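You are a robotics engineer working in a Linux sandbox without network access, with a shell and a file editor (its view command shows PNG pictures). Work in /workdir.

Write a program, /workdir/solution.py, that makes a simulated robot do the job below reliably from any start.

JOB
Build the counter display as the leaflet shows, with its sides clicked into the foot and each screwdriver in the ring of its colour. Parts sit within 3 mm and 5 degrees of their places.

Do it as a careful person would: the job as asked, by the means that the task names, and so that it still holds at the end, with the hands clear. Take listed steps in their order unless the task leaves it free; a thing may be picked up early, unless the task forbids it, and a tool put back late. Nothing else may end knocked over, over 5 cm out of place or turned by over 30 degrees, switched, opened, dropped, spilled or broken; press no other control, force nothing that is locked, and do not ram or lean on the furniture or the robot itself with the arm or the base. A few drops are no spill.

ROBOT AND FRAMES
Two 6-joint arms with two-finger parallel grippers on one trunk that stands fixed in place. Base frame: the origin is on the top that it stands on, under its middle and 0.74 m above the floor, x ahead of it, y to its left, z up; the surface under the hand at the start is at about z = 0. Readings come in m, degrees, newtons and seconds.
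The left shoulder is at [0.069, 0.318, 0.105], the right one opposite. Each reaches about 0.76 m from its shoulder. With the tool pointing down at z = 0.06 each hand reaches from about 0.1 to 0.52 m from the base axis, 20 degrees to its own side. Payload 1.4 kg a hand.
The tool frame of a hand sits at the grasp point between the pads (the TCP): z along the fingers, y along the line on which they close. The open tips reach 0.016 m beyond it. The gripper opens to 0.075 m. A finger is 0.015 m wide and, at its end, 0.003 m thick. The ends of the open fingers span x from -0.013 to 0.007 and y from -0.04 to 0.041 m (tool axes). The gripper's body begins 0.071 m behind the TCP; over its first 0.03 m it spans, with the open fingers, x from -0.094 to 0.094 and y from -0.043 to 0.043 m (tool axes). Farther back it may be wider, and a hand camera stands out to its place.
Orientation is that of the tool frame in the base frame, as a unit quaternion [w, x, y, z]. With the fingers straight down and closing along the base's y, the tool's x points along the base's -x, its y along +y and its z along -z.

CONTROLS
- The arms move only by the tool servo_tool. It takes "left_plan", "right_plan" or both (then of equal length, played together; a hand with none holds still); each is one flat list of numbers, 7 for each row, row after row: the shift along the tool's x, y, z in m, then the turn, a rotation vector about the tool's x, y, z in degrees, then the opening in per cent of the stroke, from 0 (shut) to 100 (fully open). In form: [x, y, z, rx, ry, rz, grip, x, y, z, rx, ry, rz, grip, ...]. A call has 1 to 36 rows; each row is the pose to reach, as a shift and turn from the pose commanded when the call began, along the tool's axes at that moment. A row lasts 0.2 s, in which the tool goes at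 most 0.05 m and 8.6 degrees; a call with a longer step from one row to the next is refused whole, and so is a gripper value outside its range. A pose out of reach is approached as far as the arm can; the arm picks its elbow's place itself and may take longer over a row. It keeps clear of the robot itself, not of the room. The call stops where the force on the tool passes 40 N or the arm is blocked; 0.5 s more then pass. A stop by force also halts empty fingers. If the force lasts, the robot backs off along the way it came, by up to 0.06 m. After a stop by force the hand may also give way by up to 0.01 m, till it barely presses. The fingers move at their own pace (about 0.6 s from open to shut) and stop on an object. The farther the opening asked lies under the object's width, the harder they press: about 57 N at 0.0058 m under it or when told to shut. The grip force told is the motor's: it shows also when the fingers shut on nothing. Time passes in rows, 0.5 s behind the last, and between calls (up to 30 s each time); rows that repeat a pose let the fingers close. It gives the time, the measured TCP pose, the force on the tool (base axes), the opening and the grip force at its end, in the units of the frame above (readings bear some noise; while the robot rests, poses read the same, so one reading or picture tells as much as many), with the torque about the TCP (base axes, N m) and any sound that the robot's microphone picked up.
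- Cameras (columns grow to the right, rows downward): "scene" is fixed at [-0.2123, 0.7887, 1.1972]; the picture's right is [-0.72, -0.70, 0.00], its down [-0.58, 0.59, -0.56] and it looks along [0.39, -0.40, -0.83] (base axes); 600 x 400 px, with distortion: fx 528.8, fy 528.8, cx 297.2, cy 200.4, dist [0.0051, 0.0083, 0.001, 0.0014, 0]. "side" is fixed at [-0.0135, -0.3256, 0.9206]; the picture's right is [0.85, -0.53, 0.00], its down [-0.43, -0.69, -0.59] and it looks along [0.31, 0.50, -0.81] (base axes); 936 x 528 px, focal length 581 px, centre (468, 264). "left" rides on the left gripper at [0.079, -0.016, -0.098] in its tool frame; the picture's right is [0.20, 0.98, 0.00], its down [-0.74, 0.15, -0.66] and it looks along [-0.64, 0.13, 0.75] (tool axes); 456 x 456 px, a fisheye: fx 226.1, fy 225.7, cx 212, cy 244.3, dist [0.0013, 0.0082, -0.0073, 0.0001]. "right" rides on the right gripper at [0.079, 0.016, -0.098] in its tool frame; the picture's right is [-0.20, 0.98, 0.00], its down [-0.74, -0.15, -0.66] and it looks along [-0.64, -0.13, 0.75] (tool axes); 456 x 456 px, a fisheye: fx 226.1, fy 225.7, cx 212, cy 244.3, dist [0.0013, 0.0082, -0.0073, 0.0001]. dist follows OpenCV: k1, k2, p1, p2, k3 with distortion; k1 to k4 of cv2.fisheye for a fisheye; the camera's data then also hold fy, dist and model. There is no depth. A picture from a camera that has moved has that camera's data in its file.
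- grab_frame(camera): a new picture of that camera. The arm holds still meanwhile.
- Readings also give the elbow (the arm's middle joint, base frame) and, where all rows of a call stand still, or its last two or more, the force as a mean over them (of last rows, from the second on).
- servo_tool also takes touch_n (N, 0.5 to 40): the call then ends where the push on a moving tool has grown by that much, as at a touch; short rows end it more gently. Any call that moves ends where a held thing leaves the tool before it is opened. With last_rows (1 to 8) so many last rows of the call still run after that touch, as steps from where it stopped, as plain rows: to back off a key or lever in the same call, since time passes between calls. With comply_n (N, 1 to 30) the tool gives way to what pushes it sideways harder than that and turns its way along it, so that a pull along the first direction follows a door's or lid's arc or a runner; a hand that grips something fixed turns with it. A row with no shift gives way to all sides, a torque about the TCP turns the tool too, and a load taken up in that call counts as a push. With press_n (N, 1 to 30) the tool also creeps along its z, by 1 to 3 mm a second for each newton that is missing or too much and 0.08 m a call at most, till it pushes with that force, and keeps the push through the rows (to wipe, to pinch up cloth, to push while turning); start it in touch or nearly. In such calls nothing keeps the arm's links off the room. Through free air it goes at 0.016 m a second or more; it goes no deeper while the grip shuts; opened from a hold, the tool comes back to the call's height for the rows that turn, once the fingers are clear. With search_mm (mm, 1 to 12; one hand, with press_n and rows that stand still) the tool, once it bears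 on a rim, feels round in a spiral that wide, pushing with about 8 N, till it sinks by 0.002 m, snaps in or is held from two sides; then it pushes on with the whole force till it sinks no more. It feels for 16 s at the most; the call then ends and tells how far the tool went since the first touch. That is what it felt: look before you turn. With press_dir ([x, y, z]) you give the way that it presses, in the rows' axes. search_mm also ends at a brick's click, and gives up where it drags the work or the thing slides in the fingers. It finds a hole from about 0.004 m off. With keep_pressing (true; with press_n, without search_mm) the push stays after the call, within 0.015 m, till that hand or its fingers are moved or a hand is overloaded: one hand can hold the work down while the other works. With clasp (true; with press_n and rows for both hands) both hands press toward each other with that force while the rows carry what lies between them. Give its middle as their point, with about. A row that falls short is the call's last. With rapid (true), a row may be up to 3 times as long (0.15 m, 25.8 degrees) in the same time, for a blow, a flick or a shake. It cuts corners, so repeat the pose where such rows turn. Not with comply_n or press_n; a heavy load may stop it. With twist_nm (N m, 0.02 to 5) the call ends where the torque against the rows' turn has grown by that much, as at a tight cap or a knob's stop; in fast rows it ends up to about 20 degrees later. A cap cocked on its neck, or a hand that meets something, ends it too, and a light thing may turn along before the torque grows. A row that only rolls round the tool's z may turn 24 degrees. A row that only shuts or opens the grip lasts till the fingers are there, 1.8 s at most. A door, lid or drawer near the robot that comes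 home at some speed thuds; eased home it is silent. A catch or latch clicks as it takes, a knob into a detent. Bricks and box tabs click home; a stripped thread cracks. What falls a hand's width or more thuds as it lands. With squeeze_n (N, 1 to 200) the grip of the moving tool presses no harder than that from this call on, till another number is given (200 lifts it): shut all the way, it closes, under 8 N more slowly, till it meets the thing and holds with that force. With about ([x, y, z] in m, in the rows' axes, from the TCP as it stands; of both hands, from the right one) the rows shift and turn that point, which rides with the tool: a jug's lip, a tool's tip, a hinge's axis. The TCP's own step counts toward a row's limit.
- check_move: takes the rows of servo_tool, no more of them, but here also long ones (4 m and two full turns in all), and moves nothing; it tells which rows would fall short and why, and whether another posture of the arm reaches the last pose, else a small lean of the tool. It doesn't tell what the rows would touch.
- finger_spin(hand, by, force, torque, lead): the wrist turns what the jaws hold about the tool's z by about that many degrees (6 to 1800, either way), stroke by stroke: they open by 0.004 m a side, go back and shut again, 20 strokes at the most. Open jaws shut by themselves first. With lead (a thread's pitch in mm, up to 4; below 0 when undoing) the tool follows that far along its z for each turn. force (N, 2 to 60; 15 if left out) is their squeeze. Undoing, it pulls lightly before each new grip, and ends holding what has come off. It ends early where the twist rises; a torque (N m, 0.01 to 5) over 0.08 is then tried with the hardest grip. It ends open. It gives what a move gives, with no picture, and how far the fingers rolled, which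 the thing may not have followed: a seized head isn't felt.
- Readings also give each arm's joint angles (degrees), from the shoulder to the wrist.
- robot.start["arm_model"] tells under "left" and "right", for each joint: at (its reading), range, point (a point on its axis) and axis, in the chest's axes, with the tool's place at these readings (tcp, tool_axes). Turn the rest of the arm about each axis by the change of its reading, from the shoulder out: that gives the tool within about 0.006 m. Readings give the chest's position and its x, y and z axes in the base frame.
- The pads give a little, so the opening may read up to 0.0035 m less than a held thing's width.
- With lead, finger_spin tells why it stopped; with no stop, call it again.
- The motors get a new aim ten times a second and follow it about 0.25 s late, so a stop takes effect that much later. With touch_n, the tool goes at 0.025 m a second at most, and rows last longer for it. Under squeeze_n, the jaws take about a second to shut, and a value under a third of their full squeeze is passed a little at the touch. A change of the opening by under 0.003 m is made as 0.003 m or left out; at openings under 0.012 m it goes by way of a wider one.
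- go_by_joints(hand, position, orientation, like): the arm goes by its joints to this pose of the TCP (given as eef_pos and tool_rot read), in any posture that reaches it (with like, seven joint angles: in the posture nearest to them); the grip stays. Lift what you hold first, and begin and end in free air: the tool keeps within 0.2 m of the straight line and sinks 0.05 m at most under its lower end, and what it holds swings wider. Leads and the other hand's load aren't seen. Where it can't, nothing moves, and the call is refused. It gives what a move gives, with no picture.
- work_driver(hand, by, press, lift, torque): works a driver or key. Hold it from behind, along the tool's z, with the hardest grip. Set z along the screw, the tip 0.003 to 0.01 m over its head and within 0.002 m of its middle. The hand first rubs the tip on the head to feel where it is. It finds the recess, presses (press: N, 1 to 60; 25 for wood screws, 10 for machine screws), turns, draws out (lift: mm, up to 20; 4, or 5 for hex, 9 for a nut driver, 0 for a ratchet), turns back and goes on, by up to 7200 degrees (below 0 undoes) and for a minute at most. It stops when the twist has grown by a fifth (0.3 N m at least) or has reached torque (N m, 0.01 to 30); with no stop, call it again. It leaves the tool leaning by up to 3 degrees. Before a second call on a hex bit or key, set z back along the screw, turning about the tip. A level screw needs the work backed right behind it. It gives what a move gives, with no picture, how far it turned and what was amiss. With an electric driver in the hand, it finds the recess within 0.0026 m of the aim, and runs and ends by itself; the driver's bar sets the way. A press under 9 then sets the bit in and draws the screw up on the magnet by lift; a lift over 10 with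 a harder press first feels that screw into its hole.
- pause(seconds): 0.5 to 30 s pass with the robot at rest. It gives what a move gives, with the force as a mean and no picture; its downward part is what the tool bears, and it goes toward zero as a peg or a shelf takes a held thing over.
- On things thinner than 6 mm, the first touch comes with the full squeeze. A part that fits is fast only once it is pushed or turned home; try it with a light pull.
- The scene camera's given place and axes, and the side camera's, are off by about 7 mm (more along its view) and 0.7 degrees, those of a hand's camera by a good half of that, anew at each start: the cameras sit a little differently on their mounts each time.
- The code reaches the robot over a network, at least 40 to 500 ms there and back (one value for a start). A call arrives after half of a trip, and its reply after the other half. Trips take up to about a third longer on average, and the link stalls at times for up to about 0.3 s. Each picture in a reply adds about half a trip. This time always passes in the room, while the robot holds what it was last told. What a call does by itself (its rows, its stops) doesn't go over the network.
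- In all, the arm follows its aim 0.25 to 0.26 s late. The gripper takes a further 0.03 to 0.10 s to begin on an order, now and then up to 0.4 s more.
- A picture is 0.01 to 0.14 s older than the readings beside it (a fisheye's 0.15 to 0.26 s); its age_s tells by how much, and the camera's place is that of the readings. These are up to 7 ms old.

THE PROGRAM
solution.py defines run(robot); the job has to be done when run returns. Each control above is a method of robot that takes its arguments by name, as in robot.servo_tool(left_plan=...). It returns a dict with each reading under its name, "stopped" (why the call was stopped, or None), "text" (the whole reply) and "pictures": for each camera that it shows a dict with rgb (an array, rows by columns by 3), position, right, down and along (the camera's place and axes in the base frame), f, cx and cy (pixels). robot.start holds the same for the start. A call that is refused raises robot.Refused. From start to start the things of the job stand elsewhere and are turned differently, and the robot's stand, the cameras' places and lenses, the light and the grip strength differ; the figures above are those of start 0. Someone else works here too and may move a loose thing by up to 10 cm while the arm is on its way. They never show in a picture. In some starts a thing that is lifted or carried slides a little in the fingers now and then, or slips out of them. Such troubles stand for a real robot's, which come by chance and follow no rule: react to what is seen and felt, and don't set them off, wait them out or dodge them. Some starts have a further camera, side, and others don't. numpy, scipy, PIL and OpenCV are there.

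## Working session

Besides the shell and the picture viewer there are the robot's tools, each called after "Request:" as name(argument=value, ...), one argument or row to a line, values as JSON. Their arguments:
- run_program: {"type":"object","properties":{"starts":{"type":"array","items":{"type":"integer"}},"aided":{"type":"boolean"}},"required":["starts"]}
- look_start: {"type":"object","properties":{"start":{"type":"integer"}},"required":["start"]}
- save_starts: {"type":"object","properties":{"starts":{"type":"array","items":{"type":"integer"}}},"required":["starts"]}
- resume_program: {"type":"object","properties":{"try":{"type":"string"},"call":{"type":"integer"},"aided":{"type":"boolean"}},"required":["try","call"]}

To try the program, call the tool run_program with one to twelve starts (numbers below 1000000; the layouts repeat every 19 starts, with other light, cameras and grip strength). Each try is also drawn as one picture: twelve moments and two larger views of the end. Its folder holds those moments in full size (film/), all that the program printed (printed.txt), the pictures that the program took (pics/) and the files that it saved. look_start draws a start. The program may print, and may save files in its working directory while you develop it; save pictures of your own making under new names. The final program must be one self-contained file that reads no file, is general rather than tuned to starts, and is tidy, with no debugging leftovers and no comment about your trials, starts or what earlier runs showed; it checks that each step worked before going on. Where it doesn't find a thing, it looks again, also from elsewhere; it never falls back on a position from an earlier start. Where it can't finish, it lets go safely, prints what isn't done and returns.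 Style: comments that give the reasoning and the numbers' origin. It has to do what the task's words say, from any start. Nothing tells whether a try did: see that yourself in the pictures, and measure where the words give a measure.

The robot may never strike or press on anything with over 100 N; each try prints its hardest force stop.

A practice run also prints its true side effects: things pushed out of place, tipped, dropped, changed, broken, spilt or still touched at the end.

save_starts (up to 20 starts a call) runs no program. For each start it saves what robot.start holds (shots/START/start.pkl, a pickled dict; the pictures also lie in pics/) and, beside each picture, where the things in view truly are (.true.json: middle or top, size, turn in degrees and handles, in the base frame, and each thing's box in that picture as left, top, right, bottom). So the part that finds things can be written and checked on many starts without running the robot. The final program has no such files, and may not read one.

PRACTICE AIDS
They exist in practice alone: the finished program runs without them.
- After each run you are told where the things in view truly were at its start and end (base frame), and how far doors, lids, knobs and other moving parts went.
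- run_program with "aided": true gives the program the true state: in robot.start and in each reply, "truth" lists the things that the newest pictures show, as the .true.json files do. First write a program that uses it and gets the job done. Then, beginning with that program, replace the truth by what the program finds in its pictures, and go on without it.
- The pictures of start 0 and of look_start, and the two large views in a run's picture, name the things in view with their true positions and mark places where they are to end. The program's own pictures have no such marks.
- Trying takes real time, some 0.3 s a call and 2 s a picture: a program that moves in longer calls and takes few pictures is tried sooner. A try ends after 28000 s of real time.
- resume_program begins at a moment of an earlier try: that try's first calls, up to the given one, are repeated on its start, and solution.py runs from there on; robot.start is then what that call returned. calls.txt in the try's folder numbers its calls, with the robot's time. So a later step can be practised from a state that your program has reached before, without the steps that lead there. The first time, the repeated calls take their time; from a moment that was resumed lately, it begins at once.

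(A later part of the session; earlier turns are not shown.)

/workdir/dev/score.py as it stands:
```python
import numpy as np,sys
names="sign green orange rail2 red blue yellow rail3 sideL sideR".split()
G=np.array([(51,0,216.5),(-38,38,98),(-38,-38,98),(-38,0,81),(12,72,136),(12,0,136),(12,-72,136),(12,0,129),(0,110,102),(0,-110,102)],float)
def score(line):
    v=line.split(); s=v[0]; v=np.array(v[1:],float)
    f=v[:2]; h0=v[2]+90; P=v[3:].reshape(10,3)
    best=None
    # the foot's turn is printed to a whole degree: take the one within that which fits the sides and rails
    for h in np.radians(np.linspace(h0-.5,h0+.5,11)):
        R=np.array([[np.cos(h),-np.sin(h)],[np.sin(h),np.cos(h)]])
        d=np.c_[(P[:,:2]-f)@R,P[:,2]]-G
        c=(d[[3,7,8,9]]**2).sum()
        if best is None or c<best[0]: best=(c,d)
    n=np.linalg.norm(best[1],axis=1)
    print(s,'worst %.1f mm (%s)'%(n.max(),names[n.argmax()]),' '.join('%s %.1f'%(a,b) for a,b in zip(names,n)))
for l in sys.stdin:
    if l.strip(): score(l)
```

```bash
cd /workdir; md5sum solution.py final_071.py
cat src/g_handling.py; ls runs/073_start217/pics | grep png | tr '\n' ' '
```

```text
9be90a3e6e2ce7d7a90dbf812f97f902  solution.py
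9be90a3e6e2ce7d7a90dbf812f97f902  final_071.py
# ---------------------------------------------------------------------------------------------
# Taking and placing parts
# ---------------------------------------------------------------------------------------------

SLIDE = spread((4.5, 0.6, 4.5), (1.2, 4.5, 1.2))   # in the tool's axes: a held thing slides along the pads
EMPTY = 0.002   # shut fingers read less than this; on the thinnest part they read 0.004 m


class Handler(Worker):
    def park(self, arm):
        if np.abs(arm.read_joints - PARK[arm.name]).max() > 5:
            self.travel(arm, PARK[arm.name])

    def other(self, arm):
        return next(each for each in self.arms.values() if each is not arm)

    def go(self, arm, tool):
        self.travel(arm, self.posture(arm, tool))

    def behind(self, arm, tool, back, more):
        """The pose that lies `back` behind a tool pose, or `more` farther if there is room."""
        far = tool @ shift(z=-back - more)
        return far if self.space(arm).rate(far[None], need=0.01)[0] > 0 else tool @ shift(z=-back)

    def watch(self, arm, *wanted):
        """Looks, and follows what has been moved on the table: the wanted things, or what they stand
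        on, and whatever else is not where it was."""
        picture, sights = self.look(arm.name)
        roots = [thing.root() for thing in wanted]
        roots += [thing.root() for thing, sight in sights.items()
                  if sight.share > 0.4 and borne_out(sights.values(), thing.root()) < 0.55]
        moved = [root for root in dict.fromkeys(roots) if root.shape and root.name != "leaflet"
                 and self.world.find_near(picture, root, sights.values())]
        return self.look(arm.name, picture) if moved else (picture, sights)

    def viewpoints(self, *targets):
        """Brings the empty hands, the best view first, to where they see one of the targets (points
        and the direction that they face). Yields the arm and the target's number each time."""
        views = [(*plan_view(self.world, arm, *target), arm, k)
                 for arm in self.arms.values() if not self.held(arm) for k, target in enumerate(targets)]
        for score, joints, arm, k in sorted(views, key=lambda view: -view[0]):
            if score > 0:
                self.park(self.other(arm))
                self.travel(arm, joints)
                yield arm, k

    def examine(self, arms, thing, sigma, about=np.eye(4)):
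        """Looks with each of these hands at a thing that may be off by `sigma` about a frame in its
        axes. Gives the sights of each picture."""
        def looks(pictures):
            for arm, picture in zip(arms, pictures):
                if thing.parent in self.arms.values() and not (thing.shape.flat and thing.parent is arm):
                    thing.loosen(sigma / 3, about)
                yield self.look(arm.name, picture) if picture else self.watch(arm)

        views = list(looks([None] * len(arms)))
        own = [sights[thing] for _, sights in views if thing in sights and not sights[thing].edge_on]
        if own and self.world.refit(own, sigma, about):
            views = list(looks([picture for picture, _ in views]))
        return [sights.values() for _, sights in views]

    def inspect(self, arm, *helpers):
        """Looks at a held thing, which may have slid in the pads, and at what lies round it. The
        hand's own camera sees the pads edge-on, so a helping hand's has the last word."""
        thing = self.held(arm)
        if arm.width < EMPTY:
            raise Trouble(f"the {thing.name} is not in the hand")
        return self.examine([arm, *helpers], thing, SLIDE, inverse(thing.pose))

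    def search(self, thing):
        """Looks for a missing thing with the fixed cameras and from above, first from the postures
        nearest to where it was."""
        last, mark = thing.lost[:3, 3], 0
        views = [(self.arms[hand], np.array(joints, float)) for sweeps in SWEEPS for hand in HANDS for joints in sweeps[hand]]

        def off_centre(view):
            eye = view[0].tool(view[1]) @ view[0].camera.pose
            local = carry(inverse(eye), last)
            return np.linalg.norm(local) * (2 - unit(local)[2]) ** 3

        for name in self.world.cameras:
            if name not in HANDS and thing.name not in DRIVERS:
                mark = self.world.find(self.look(name)[0], thing, *TABLE, mark)
        for arm, joints in sorted(views, key=off_centre):
            if not self.held(arm) and self.space(arm, others=False).clearance(joints[None])[0] > TRAVEL_GAP:
                self.park(self.other(arm))
                self.travel(arm, joints)
                picture, sights = self.watch(arm)
                if thing in sights and sights[thing].share > 0.5 and borne_out(sights.values(), thing) > 0.7:
                    thing.lost = None   # only the view had been poor
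                    return
                found = self.world.find(picture, thing, *TABLE, mark)
                if found > SURE or found == mark > 0:
                    return
                mark = found
        if thing.lost is not None:
            raise Trouble(f"the {thing.name} is nowhere to be seen")

    def reach(self, arm, thing, hold, holds):
        """Brings the open fingers round a thing, with a look at each stage. Gives up, with False,
        if the thing turns out to lie elsewhere."""
        planned = thing.place()

        def tool(back):
            return thing.place() @ hold @ shift(z=-back)

        self.grip(arm, holds.opening)
        self.go(arm, self.behind(arm, tool(0), holds.back, 0.05))
        thing.loosen(spread(1, 0.5))
        if thing.parent is self.other(arm):
            self.inspect(thing.parent, arm)
        for back, last in ((holds.back, False), (0, False), (0, True)):
            if borne_out(self.watch(arm, thing)[1].values(), thing) < 0.25:
                if thing.parent is not self.other(arm):
                    thing.root().lose()
                raise Trouble(f"the {thing.name} is not where it was")
            moved, turned = gap(planned, thing.place())
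            if moved > 0.015 or turned > 10:
                if last:
                    self.move(arm, arm.place() @ shift(z=-holds.back), 0.01)
                return False
            self.move(arm, tool(back), 0.0012 if last else min((holds.opening - holds.width) / 5, 0.003), pace=0.008)
        return True

    def clamp(self, arm, thing, hold, holds):
        """Shuts the fingers. They centre the thing and turn it flat to their pads."""
        slip = to_step(inverse(arm.place()) @ thing.place() @ hold) * [1, 0, 1, 0, 1, 0]
        self.grip(arm, 0)
        if arm.width < EMPTY or abs(arm.width - holds.width) > 0.004:   # the pads give up to 3.5 mm
            self.grip(arm, holds.opening)
            raise Trouble(f"the fingers missed the {thing.name}")
        thing.reset(arm, from_step(slip) @ inverse(hold), np.zeros(6))
        thing.loosen(spread((0.5, 0.4, 0.5), (0.7, 0.5, 0.7)), inverse(thing.pose))

    def take(self, thing, planner):
        """Picks a thing up. Where the open fingers have no room, a narrow hold fetches it out to a free spot."""
        try:
            arm, hold = planner.pick()
        except Trouble:
            if thing.name in IN_REST or planner.wanted.max() <= 0:
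                raise
            planner = Planner(self.world, thing, planner.spots()[0][:30], planner.holds.lift, narrow=True)
            arm, hold = planner.pick()
        self.park(self.other(arm))
        thing.tried.append((arm, hold))
        if not self.reach(arm, thing, hold, planner.holds):
            thing.tried.pop()
            return
        support = thing.parent
        self.clamp(arm, thing, hold, planner.holds)
        start = arm.place()
        try:
            self.move(arm, up(planner.holds.lift) @ start, 0.006, pace=0.006)
        except HeldUp:   # it is wedged or hooked, and to pull on would drag along what it stands in
            self.bear(arm, start)
            thing.attach(support)
            self.grip(arm, planner.holds.opening)
            self.move(arm, start @ shift(z=-planner.holds.back), 0.005, pace=0.008)
            raise
        self.inspect(arm)

    def hand_over(self, thing, planner):
        giver, taker = thing.parent, self.other(thing.parent)
        joints, hold = planner.meeting(giver, taker)
        self.park(taker)
        self.travel(giver, joints)
        self.inspect(giver)
        if self.reach(taker, thing, hold, planner.holds):
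            self.clamp(taker, thing, hold, planner.holds)
            self.grip(giver, planner.holds.opening)
            self.move(giver, giver.place() @ shift(z=-planner.holds.back - 0.02), 0.01)
            self.inspect(taker)
            self.park(giver)

    def lay_down(self, thing, spot, holds):
        """Puts a held thing on the table or on the rest."""
        arm = thing.parent

        def tool(height):
            return up(height) @ spot @ inverse(thing.pose)

        self.go(arm, tool(holds.lift))
        self.inspect(arm)
        self.move(arm, tool(0.006), pace=0.006)
        self.bear(arm, tool(-0.001), pace=0.002)
        self.grip(arm, arm.width + LET_GO)
        stance, sigma = thing.shape.stances[0]
        thing.loosen(spread(1.5, 3))
        thing.settle(up(spot[2, 3] - stance[2, 3]) @ stance, sigma)
        self.move(arm, arm.place() @ shift(z=-holds.back), 0.005, pace=0.008)
        self.watch(arm, thing)

    def obtain(self, thing, goals, rise, ignore=()):
        """Gets a thing into a hand that can bring it to one of its goals, which a function gives, as
        they may move. Tells which."""
        for _ in range(8):
            for root in (self.things["foot"], thing.root()):
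                if root.lost is not None:
                    self.search(root)
            planner = Planner(self.world, thing, goals(), rise, ignore)
            if thing.parent not in self.arms.values():
                self.take(thing, planner)
                continue
            ratings = planner.places(thing.parent, inverse(thing.pose)[None])[0]
            if ratings.max() > 0.05:
                return ratings.argmax()
            if thing.name in IN_REST:
                self.hand_over(thing, planner)
            else:
                self.lay_down(thing, planner.spot(), planner.holds)
        raise Trouble(f"found no hold that brings the {thing.name} to its place")

    def recover(self):
        """After a trouble: notes what has left the hands, and draws them away from what they may touch."""
        for arm in self.arms.values():
            self.play(arm, [arm.aim] * 3)   # fingers that have just lost a thing take 0.6 s to shut
            thing = self.held(arm)
            if thing and arm.width < EMPTY:
                thing.lose(fallen=True)
            if not self.held(arm) and self.grips[arm.name] == 0:
                self.grip(arm, arm.width + 0.012)
            rise, back = grid([0, 0.025, 0.05], [0] if self.held(arm) else [0, 0.04])
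            ways = up(rise) @ arm.place() @ shift(z=-back)
            joints, room = arm.solve(ways)
            gaps = np.minimum(self.space(arm).clearance(joints), 0.015) - 0.01 * (rise + back)
            best = np.argmax(np.where(room > 0, gaps, -1))
            if best:
                with contextlib.suppress(Trouble):   # the step's own way out may still be free
                    self.move(arm, ways[best], 0.012, pace=0.006)
000_left.png 000_right.png 000_scene.png 000_side.png 009_scene.png 010_side.png 013_left.png 016_left.png 020_left.png 023_left.png 026_left.png 028_left.png 032_right.png 035_right.png 039_right.png 045_left.png 049_left.png 053_left.png 055_left.png 060_left.png 067_left.png 068_right.png 071_left.png 072_right.png 078_left.png 079_right.png 089_left.png 090_right.png 098_left.png 101_left.png 103_left.png 108_left.png 113_left.png 114_right.png 117_left.png 118_right.png 122_left.png 123_right.png 132_left.png 133_right.png 141_left.png 143_left.png 145_left.png 150_left.png 156_scene.png 157_side.png 159_left.png 161_left.png 163_left.png 166_left.png 169_left.png 174_right.png 176_right.png 181_left.png 184_right.png 189_left.png 191_left.png 194_left.png 198_right.png 200_right.png 203_left.png 207_right.png 210_scene.png 211_side.png 215_left.png 217_left.png 219_left.png 222_left.png 225_left.png 229_right.png 232_right.png 236_left.png 239_right.png 244_left.png 246_left.png 249_left.png 252_right.png 255_right.png 258_left.png 261_right.png 264_scene.png 265_side.png 269_left.png 271_left.png 273_left.png 275_left.png 279_left.png 283_right.png 285_right.png 290_left.png 293_right.png 297_left.png 299_left.png 303_left.png 306_right.png 308_right.png 311_left.png 314_right.png 318_scene.png 319_side.png 323_left.png 325_left.png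 327_left.png 329_left.png 332_left.png 337_right.png 339_right.png 343_left.png 346_right.png 351_left.png 353_left.png 356_left.png 359_right.png 361_right.png 365_left.png 368_right.png 371_scene.png 372_side.png 376_left.png 378_left.png 380_left.png 382_left.png 385_left.png 390_right.png 392_right.png 396_left.png 399_right.png 403_left.png 406_left.png 409_left.png 412_right.png 414_right.png 417_left.png 420_right.png 423_scene.png 424_side.png 428_left.png 430_left.png 432_left.png 434_left.png 437_left.png 441_right.png 444_right.png 448_left.png 451_right.png 455_left.png 457_left.png 460_left.png 464_right.png 466_right.png 469_left.png 472_right.png 475_scene.png 476_side.png 480_left.png 482_left.png 484_left.png 486_left.png 489_left.png 493_right.png 495_right.png 500_left.png 503_right.png 507_left.png 509_left.png 512_left.png 515_right.png 517_right.png 520_left.png 524_right.png 
```

View /workdir/runs/073_start217/film.png

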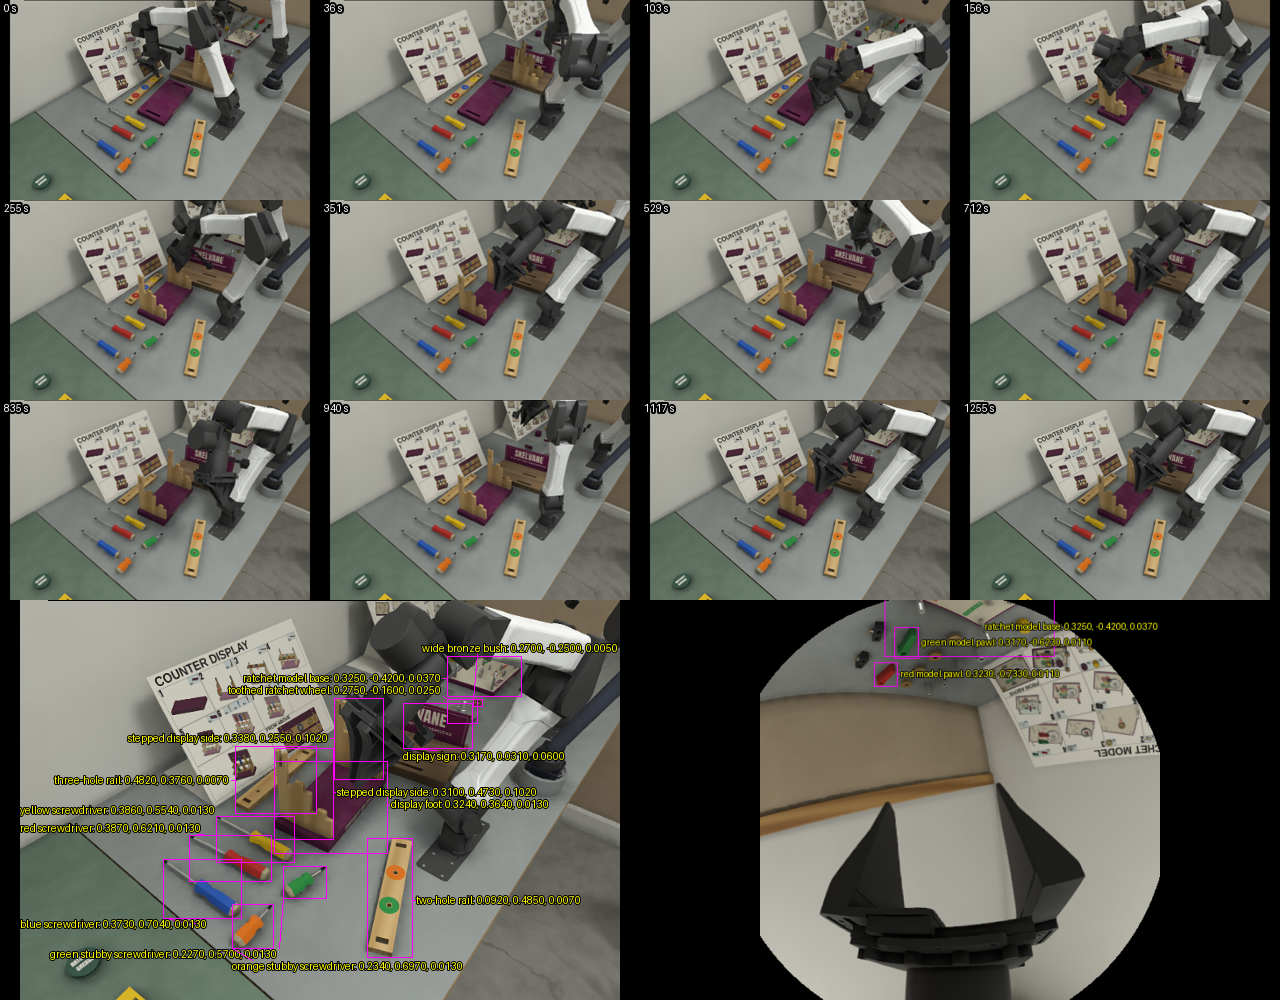

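```bash
cd /workdir; python3 - <<'P'
import cv2,numpy as np
d='runs/073_start217/pics/'
ims=[cv2.resize(cv2.imread(d+n+'.png'),(456,456)) for n in ['141_left','145_left','150_left','159_left','161_left','163_left']]
cv2.imwrite('v/a.png',np.vstack([np.hstack(ims[:3]),np.hstack(ims[3:])]))
P
sed -n 120,145p runs/073_start217/calls.txt; cat src/f_grasps.py
```

```text
120 302.0 s servo_tool
121 302.1 s grab_frame
122 307.8 s servo_tool
123 309.0 s servo_tool
124 310.3 s servo_tool
125 311.5 s servo_tool
126 311.6 s grab_frame
127 312.7 s grab_frame
128 319.2 s servo_tool
129 319.3 s grab_frame
130 323.7 s servo_tool
131 323.8 s grab_frame
132 327.2 s servo_tool
133 327.3 s grab_frame
134 331.7 s servo_tool
135 331.8 s grab_frame
136 339.2 s servo_tool
137 340.0 s servo_tool
138 340.2 s grab_frame
139 345.2 s servo_tool
140 351.1 s servo_tool
141 353.7 s servo_tool
142 353.8 s grab_frame
143 361.0 s servo_tool
144 361.1 s grab_frame
145 368.0 s servo_tool
# ---------------------------------------------------------------------------------------------
# Ways to hold each part, and the choice among them
# ---------------------------------------------------------------------------------------------

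TIP_REACH, TIP_FRONT = 0.016, 0.007   # the fingers' ends in the tool's z and x
LENS = (0.079, 0, -0.098)             # the hand's camera in the tool's axes
LET_GO = 0.011                        # so much wider than a thing the fingers open to lay it down
GOOD = 0.35   # a rating (see Space.rate) that leaves room for the errors of a real grip
BUILD_X, BUILD_HEADING = 0.33, -4   # the foot's x and heading at which the arms reach all of the display best


class Holds:
    """Tool poses in a thing's axes, each with a cost. `width` is the thing's between the pads,
    `opening` the fingers' on the way in, `lift` how far up it is free, `back` how far the hand
    draws back till the fingers are clear of it."""

    def __init__(self, poses, costs, width, opening, lift, back):
        self.poses, self.costs = poses, costs
        self.width, self.opening, self.lift, self.back = width, opening, lift, back


def tilted(degrees):
    """Fingers down, then tilted toward +x; the camera is on the side of -x."""
    return turn(1, -degrees) @ DOWN


def tip_depth(tilt):
    """How far the fingers' ends lie under the TCP."""
    return TIP_REACH * np.cos(np.radians(tilt)) + TIP_FRONT * np.abs(np.sin(np.radians(tilt)))


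def foot_holds():
    """By the 15 mm wall between a slot and the end. 11 mm deep, the finger in the slot is 6 mm thick."""
    end, way, tilt = grid([-1, 1], [0, 180], [-30, -15, 0, 15, 30])
    poses = shift(0, end * 0.1225, 0.015 + tip_depth(tilt)) @ turn(2, way) @ tilted(tilt)
    return Holds(poses, np.abs(tilt) / 100, 0.015, 0.021, 0.0, 0.03)


def side_holds():
    """By the upper step, right over the tab, so that the push for the click goes straight."""
    x, z, tilt = grid([-0.005, 0.003, 0.012, 0.02], [0.08, 0.088, 0.096], np.arange(10, 56, 5))
    costs = np.abs(tilt - 30) / 60 + np.abs(x) * 10 + (z > 0.09) * 0.15
    return Holds(shift(x, 0, z) @ tilted(tilt), costs, 0.009, 0.032, 0.03, 0.04)


def rail_holds(lower, narrow):
    """Across its width, with the tips just over the table. The lower rail ends 10 mm before the upper
    one, where a finger is 12 to 18 mm thick: it is taken less deep, with the fingers' thick backs raised.
    The narrow holds get into a gap of 10 mm, or take an end that sticks out."""
    y, way, tilt = grid(np.arange(-5 - 2 * narrow, 6 + 2 * narrow) * 0.015, [-90, 90],
                        [-5, 5, 15, 25] if lower else np.arange(-30, 41, 10))
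    # Gripped a little toward the camera's far end, both slots are in the picture.
    costs = np.abs(y + 0.015 * np.sign(way)) * 8 + np.abs(tilt) / (40 if lower else 100)
    poses = shift(0, y, (0.006 if lower or narrow else 0.003) + tip_depth(tilt)) @ turn(2, way) @ tilted(tilt)
    return Holds(poses, costs, 0.04, 0.045 if narrow else 0.058, 0.025, 0.025)


def sign_holds():
    """By its upper edge or its ends. Off the middle, its weight twists it in the pads."""
    y, z, way, tilt = grid(np.arange(-0.11, 0.111, 0.02), [0.058, 0.078, 0.098], [-90, 90], np.arange(-30, 101, 10))
    # The fingers reach at most 45 mm in over an edge, and don't lie along one.
    along = np.sign(way) * np.sin(np.radians(tilt))
    depth = np.minimum((0.11 - z) / np.maximum(np.cos(np.radians(tilt)), 1e-3), (0.13 + y * np.sign(along)) / (np.abs(along) + 1e-3))
    keep = (depth < 0.045) & ((z < 0.09) | (np.abs(tilt) < 75))
    return Holds((shift(0, y, z) @ turn(2, way) @ tilted(tilt))[keep], np.abs(y[keep]) * 3, 0.005, 0.032, 0.042, 0.06)


def astride(shape, places, opening):
    """Tool poses astride a lying driver at these places along it, with the tips 2 mm over the table.
    Beside something tall the hand also leans sideways. Gives each one's place, tilt and lean, too."""
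    along, way, tilt, lean = grid(places, [0, 180], [-46, -33, -20, -10, 0, 10, 20, 27, 33, 46], [0, -13, 13, -26, 26])
    height = 0.002 + tip_depth(tilt) * np.cos(np.radians(lean)) + (opening / 2 + 0.002) * np.abs(np.sin(np.radians(lean)))
    lying = (shift(-along, 0, 0.0125) @ turn(0, lean) @ turn(1, -tilt)
             @ up((height - 0.0125) / np.cos(np.radians(tilt))) @ turn(2, way) @ DOWN)
    return inverse(shape.stances[0][0]) @ lying, along, tilt, lean


def driver_holds(shape):
    """By the handle's thick part, across the corners that stand out as it lies. The steepest tilts
    are for the very end of an arm's reach."""
    poses, along, tilt, lean = astride(shape, [0.031] if shape.butt < 0.08 else [0.055, 0.071], 0.044)
    # The fingers should point toward the tip, so that the hand slopes down when the driver is
    # upright, and the handle should not hide the shaft from the hand's camera.
    eyes = carry(poses, LENS)
    covered = np.clip(0.0125 * eyes[:, 2] / (eyes[:, 0] - 0.0125) / shape.shaft, 0, 1)
    costs = (np.abs(tilt - 23) / 100 + np.abs(along - 0.55 * shape.butt) * 5 + np.abs(lean) / 25 + 0.5 * covered ** 2
             + (np.abs(tilt) > 40) + (np.abs(lean) > 20))
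    return Holds(poses, costs, 0.027, 0.044, 0.03, 0.035)


def shaft_holds(shape):
    """For a driver whose handle lies against something: beside the thin shaft there is room for the
    fingers. They stay 2 mm off the handle, and behind the blade."""
    poses, along, tilt, lean = astride(shape, -np.arange(0.014, shape.shaft - 0.012, 0.012)[:4], 0.016)
    spheres = arm_spheres(0.016)[-1]
    clear = (box_distance(carry(poses, spheres[:, :3]) - shape.boxes[0, 0], shape.boxes[0, 1]) - spheres[:, 3]).min(1) > 0.002
    return Holds(poses[clear], (np.abs(tilt) / 100 + np.abs(lean) / 50 - 5 * along)[clear], 0.0055, 0.016, 0.03, 0.035)


def holds_for(thing, narrow=False):
    if thing.name in DRIVERS:
        return shaft_holds(thing.shape) if narrow else driver_holds(thing.shape)
    if thing.name in RINGS:
        return rail_holds(thing.name == "two-hole rail", narrow)
    return sign_holds() if thing.name == "sign" else side_holds()


def up(height):
    return shift(z=height)


def worth(*ratings):
    """Ratings of the stages of one plan as one number: mostly the worst counts."""
    least = np.minimum.reduce(np.broadcast_arrays(*ratings))
    return np.where(least > 0, least + sum(ratings) / (2 * len(ratings)), -np.inf)


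def footprint(thing, levels):
    """Points round a thing that lies on each of these level poses, just clear of what it lies on."""
    outline = np.unique(carry(thing.shape.stances[0][0], thing.shape.skin(0.02))[:, :2].round(4), axis=0)
    return carry(levels, np.c_[outline, np.full(len(outline), 0.013)])


def floor_room(world, points, ignore):
    """The room round each set of points in a stack, the arms left aside."""
    return Space(world, world.arms["left"], 0, ignore=ignore, others=False).distance(points, np.zeros(points.shape[1]))


def free_spots(world, thing):
    """Level poses on the table where the thing could lie, the nearest first."""
    rng, count = world.rng, 1500
    level = thing.place() @ inverse(thing.shape.stances[0][0])
    here = [*level[:2, 3], heading(level[:3, 0])]
    low, high = [0.095, world.breadth[0], -np.inf], [0.48, world.breadth[1], np.inf]
    rows = np.vstack([np.clip(here + rng.normal(size=(count, 3)) * [0.05, 0.05, 20], low, high),
                      rng.uniform([*low[:2], here[2] - 180], [*high[:2], here[2] + 180], (count, 3))])
    rows = rows[np.argsort(np.linalg.norm((rows - here) * [1, 1, 0.002], axis=1))]
    levels = shift(rows[:, 0], rows[:, 1]) @ turn(2, rows[:, 2])
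    return levels[floor_room(world, footprint(thing, levels), [thing]) > 0.012]


def turning_way(world):
    """A way for the foot to slide till it faces the robot: to a pivot, round it, and on to where the
    arms can build. Gives its poses, and for each loose part in that way the poses where it could lie."""
    foot, rng, count = world.things["foot"], world.rng, 3000
    loose = [thing for thing in world.known() if thing.name in (*RINGS, *DRIVERS)]
    here = np.tile([*foot.place()[:2, 3], heading(foot.place()[:3, 0])], (count, 1))
    pivot = here + rng.normal(size=(count, 3)) * [0.04, 0.04, 0]
    end = np.minimum(pivot, 0.38) * [0, 1, 0] + [BUILD_X, 0, BUILD_HEADING] + rng.normal(size=(count, 3)) * [0.012, 0.02, 2]
    corners = [here, pivot, np.c_[pivot[:, :2], end[:, 2]], end]
    rows = np.concatenate([np.linspace(a, b, steps + 1, axis=1)[:, 1:] for a, b, steps in
                           zip(corners, corners[1:], (3, int(abs(here[0, 2]) / 10) + 1, 3))], 1)
    ways = shift(rows[..., 0], rows[..., 1]) @ turn(2, rows[..., 2])
    points = footprint(foot, ways).reshape(count, -1, 3)
    room = floor_room(world, points, [foot, *loose])
    gaps = np.array([thing.distance(points).min(1) for thing in loose])
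    blocking = gaps < 0.004
    length = sum(np.linalg.norm((b - a)[:, :2], axis=1) for a, b in zip(corners, corners[1:]))
    # A part that has to be laid aside counts as much as 25 mm of room.
    scores = (np.minimum(room, np.where(blocking, FAR, gaps).min(0)) + room - 0.025 * blocking.sum(0)
              - 0.05 * length - 0.2 * np.abs(end[:, 0] - BUILD_X) - (room < 0.004))
    spots = {thing: free_spots(world, thing) for thing in loose}
    for _ in range(40):
        best, asides = scores.argmax(), {}
        if room[best] < 0.004:
            break
        way = np.concatenate([[foot.place()], ways[best]])
        for thing, blocks in zip(loose, blocking):
            if blocks[best]:
                swept = carry(way[0] @ inverse(way), footprint(thing, spots[thing]).reshape(-1, 3))
                clear = foot.distance(swept).min(0).reshape(len(spots[thing]), -1).min(1, initial=FAR) > 0.015
                asides[thing] = spots[thing][clear][:30] @ thing.shape.stances[0][0]
                scores[blocks] -= 0.003 * (not clear.any())
        if all(map(len, asides.values())):
            return way, asides
        scores[best] = -1
    raise Trouble("there is no room to turn the foot")


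class Planner:
    """Rates the ways to bring one thing to one of its goals (true poses), coming down from `rise`
    over it. Where no hold serves from end to end, a panel changes hands, and a rail or a driver is
    laid down on the way and taken anew."""

    def __init__(self, world, thing, goals, rise, ignore=(), narrow=False):
        self.world, self.thing, self.holds = world, thing, holds_for(thing, narrow)
        self.goals, self.rise, self.ignore = goals, rise, [thing, *ignore]
        self.arms = list(world.arms.values())
        self.fits = self.clear_of_itself()
        # By arm and hold: how it would do at the best of the goals.
        self.wanted = np.array([np.minimum(self.places(arm, self.holds.poses).max(1), self.fits) for arm in self.arms])

    def space(self, arm, width, **options):
        return Space(self.world, arm, width, others=False, **{"ignore": [self.thing], **options})

    def places(self, arm, holds):
        """Ratings by hold and goal."""
        tools = (self.goals @ holds[:, None]).reshape(-1, 4, 4)
        space = self.space(arm, self.holds.width + 0.008, ignore=self.ignore)
        return space.rate(up(self.rise) @ tools, tools, up(self.rise / 2) @ tools,
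                          tools @ shift(z=-self.holds.back)).reshape(len(holds), -1)

    def picks(self, arm, places, holds, opening=None):
        """Ratings for taking the thing up or laying it down, by hold and place."""
        tools = (places @ holds[:, None]).reshape(-1, 4, 4)
        return self.space(arm, opening or self.holds.opening).rate(
            tools, tools @ shift(z=-self.holds.back), up(self.holds.lift) @ tools, need=0.001).reshape(len(holds), -1)

    def clear_of_itself(self):
        """Ratings of the room between the hand's body and the thing, by hold."""
        spheres = self.space(self.arms[0], self.holds.opening).spheres[-1]
        spheres, boxes = spheres[spheres[:, 2] < -0.07], self.thing.shape.boxes
        points = carry(self.holds.poses, spheres[:, :3])[:, :, None] - boxes[:, 0]
        return np.minimum(((box_distance(points, boxes[:, 1]).min(2) - spheres[:, 3]).min(1) - 0.002) / 0.008, 1)

    def pick(self):
        """The arm and hold to take the thing with. Holds like those tried before come last."""
        holds, costs = self.holds, np.tile(self.holds.costs, (len(self.arms), 1))
        for arm, hold in self.thing.tried:
            far, turned = gap(hold, holds.poses)
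            costs[self.arms.index(arm)] += 0.08 + 0.25 * np.exp(-(far / 0.03) ** 2 - (turned / 15) ** 2)
        picks = np.array([np.minimum(self.picks(arm, self.thing.place(), holds.poses)[:, 0], self.fits) for arm in self.arms])
        scores = worth(picks, self.wanted) - costs
        if self.thing.tried or np.minimum(picks, self.wanted).flat[scores.argmax()] < GOOD:
            onward = self.relayed() if self.thing.name in IN_REST else self.set_aside(picks)
            later = np.where(self.wanted > 0, holds.costs, np.inf).min()   # the last hold is still to be paid for
            scores = np.maximum(scores, worth(picks, onward) - costs - later - 0.5)
        if not np.isfinite(scores.max()):
            raise Trouble(f"no hand can take the {self.thing.name} where it is")
        arm, hold = np.unravel_index(scores.argmax(), scores.shape)
        return self.arms[arm], holds.poses[hold]

    def set_aside(self, picks):
        """Ratings by arm and hold for laying the thing on a better spot."""
        spots, ratings = self.spots()
        onward = np.zeros(picks.shape)
        for k, arm in enumerate(self.arms):
            best = np.argsort(self.holds.costs - worth(picks[k]))[:20]
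            onward[k, best] = np.minimum(self.picks(arm, spots, self.holds.poses[best]), ratings).max(1, initial=0)
        return onward

    def spots(self):
        """Free places on the table and on the rest, each rated by how well the thing could go on from there."""
        world, thing, holds, rng = self.world, self.thing, self.holds, self.world.rng
        on_rest = (world.things["rest"].place() @ shift(rng.uniform(-0.06, 0.06, 60), rng.uniform(-0.03, 0.06, 60), REST_TOP * MM)
                   @ turn(2, rng.choice([0, 180], 60) + rng.uniform(-20, 20, 60)))
        on_table = free_spots(world, thing)
        spots = np.concatenate([on_table[::len(on_table) // 250 + 1],
                                on_rest[floor_room(world, footprint(thing, on_rest), [thing]) > 0.012]]) @ thing.shape.stances[0][0]
        ratings = np.zeros(len(spots))
        for arm, wanted in zip(self.arms, self.wanted):
            best = np.argsort(holds.costs - worth(wanted))[:12]
            picks = np.minimum(self.picks(arm, spots, holds.poses[best]), wanted[best, None])
            ratings = np.maximum(ratings, (picks / (1 + 0.7 * holds.costs[best, None])).max(0))
        order = np.argsort(-ratings)[:100]
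        return spots[order], ratings[order]

    def spot(self):
        """Where the hand that holds the thing should lay it down."""
        (spots, ratings), arm = self.spots(), self.thing.parent
        # If the thing has slid deeper between the fingers, it drops the last millimetres.
        scores = worth(self.picks(arm, up(0.005) @ spots, inverse(self.thing.pose)[None], arm.width + LET_GO)[0],
                       np.maximum(ratings, 0.01))
        if not len(spots) or not np.isfinite(scores.max()):
            raise Trouble(f"no place to lay the {self.thing.name} down")
        return spots[scores.argmax()]

    def relayed(self):
        """Ratings by arm and hold for bringing the thing to a goal through one or two changes of hand."""
        holds = self.holds
        apart = np.minimum(hands_apart(holds.poses, holds.poses), self.fits) * (1 - 0.5 * holds.costs)
        once = np.minimum(apart, self.wanted[::-1, None]).max(2)
        return np.maximum(once, 0.6 * np.minimum(apart, once[::-1, None]).max(2))

    def meeting(self, giver, taker):
        """The posture in which one hand should hold the thing out, and the other's hold."""
        world, holds, k = self.world, self.holds, self.arms.index(taker)
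        given = inverse(self.thing.pose)
        onward = np.maximum(self.wanted[k], 0.6 * self.relayed()[k])
        scores = worth(onward, self.fits, hands_apart(given[None], holds.poses)[0]) - holds.costs
        centre = np.array([0.32, 0, 0.28])
        postures = postures_toward(giver, centre, 40000)
        poses = giver.tool(postures) @ self.thing.pose
        middles = carry(poses, self.thing.shape.boxes[:, 0].mean(0))
        keep = np.flatnonzero((np.abs(middles - centre) < [0.12, 0.18, 0.12]).all(1))[:1500]
        stages = [poses[keep] @ given @ shift(z=-back) for back in (0, holds.back)]
        keep = keep[self.space(giver, holds.opening, load=(self.thing, self.thing.pose)).rate(*stages, need=0.02) > 0.8]
        for hold in holds.poses[np.argsort(-scores)[:min(30, np.isfinite(scores).sum())]]:
            stages = [poses[keep] @ hold @ shift(z=-back) for back in (0, holds.back + 0.02)]
            rated = self.space(taker, holds.opening).rate(*stages, need=0.02)
            for j in np.argsort(-rated)[:min(6, (rated > 0.8).sum())]:
                space = Space(world, taker, holds.opening, other_joints=postures[keep[j]], ignore=[self.thing])
                if space.rate(*(stage[[j]] for stage in stages), need=0.008)[0] > 0.5:
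                    return postures[keep[j]], hold
        raise Trouble(f"no way to hand the {self.thing.name} over")


def hands_apart(first, second):
    """Ratings of the room between two hands on one panel, for each pair of holds."""
    x, z, radii = np.array([(-2, 4, 15), (-15, -22, 24), (-30, -48, 36), (-72, -72, 28), (-15, -80, 26),
                            (-44, -120, 33), (-44, -166, 38), (30, -126, 15), (79, -105, 30)]).T * MM
    centres = np.c_[x, 0 * x, z]
    points = carry(second, centres).astype(np.float32)
    gaps = [(np.linalg.norm(points[:, :, None] - own, axis=-1) - radii - radii[:, None]).min((1, 2))
            for own in carry(first, centres).astype(np.float32)]
    # The wrists can't turn far enough for hands that point right at each other.
    facing = np.degrees(np.arccos(np.clip(first[:, :3, 2] @ second[:, :3, 2].T, -1, 1)))
    return np.minimum(np.minimum((np.array(gaps) - 0.015) / 0.025, (135 - facing) / 25), 1)


def postures_toward(arm, point, count):
    """Random postures, clear of the joints' limits, that reach roughly toward a point."""
    joints = arm.world.rng.uniform([-55, -40, 30, -40, -60, -100], [55, 70, 140, 80, 60, 100], (count, 6))
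    joints[:, 0] += heading(point - arm.base[:3, 3])
    return joints[arm.room(joints) > 6]


def plan_view(world, arm, points, facing, others=(None,)):
    """A posture from which the hand's camera shows the points from near by, as nearly against the
    direction `facing` as it can, and clear of these postures of the other arm. Gives a score, too."""
    spaces = [Space(world, arm, arm.width, other_joints=joints, berth=0.01) for joints in others]
    room = join(*(other.boxes() for other in world.arms.values() if other is not arm), world.boxes())
    joints, views = postures_toward(arm, points.mean(0), 20000), [(0, arm.read_joints)]
    for scatter in (8, 4, 0):
        eyes = arm.tool(joints) @ arm.camera.pose
        local = carry(inverse(eyes), points)
        distance = np.linalg.norm(local, axis=-1)
        square = np.clip(unit(eyes[:, :3, 3] - points.mean(0)) @ facing, 0, 0.9)
        scores = square ** 2 / np.maximum(distance.mean(1), 0.2) * ((local[..., 2] / distance).min(1) > 0.68)
        best = np.argsort(-scores * (arm.room(joints) > 6))[:800]
        for space in spaces:
            best = best[space.clearance(joints[best]) > FAR - MM]
        views += [(scores[k] * (1 - hidden(eyes[k, :3, 3], points, join(room, arm.boxes(joints[k]))).mean()) ** 4, joints[k])
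                  for k in best[:120]]
        views.sort(key=lambda view: -view[0])
        joints = np.repeat([view[1] for view in views[:10]], 200, 0)
        joints = joints + scatter * world.rng.normal(size=joints.shape)
    return views[0]
```

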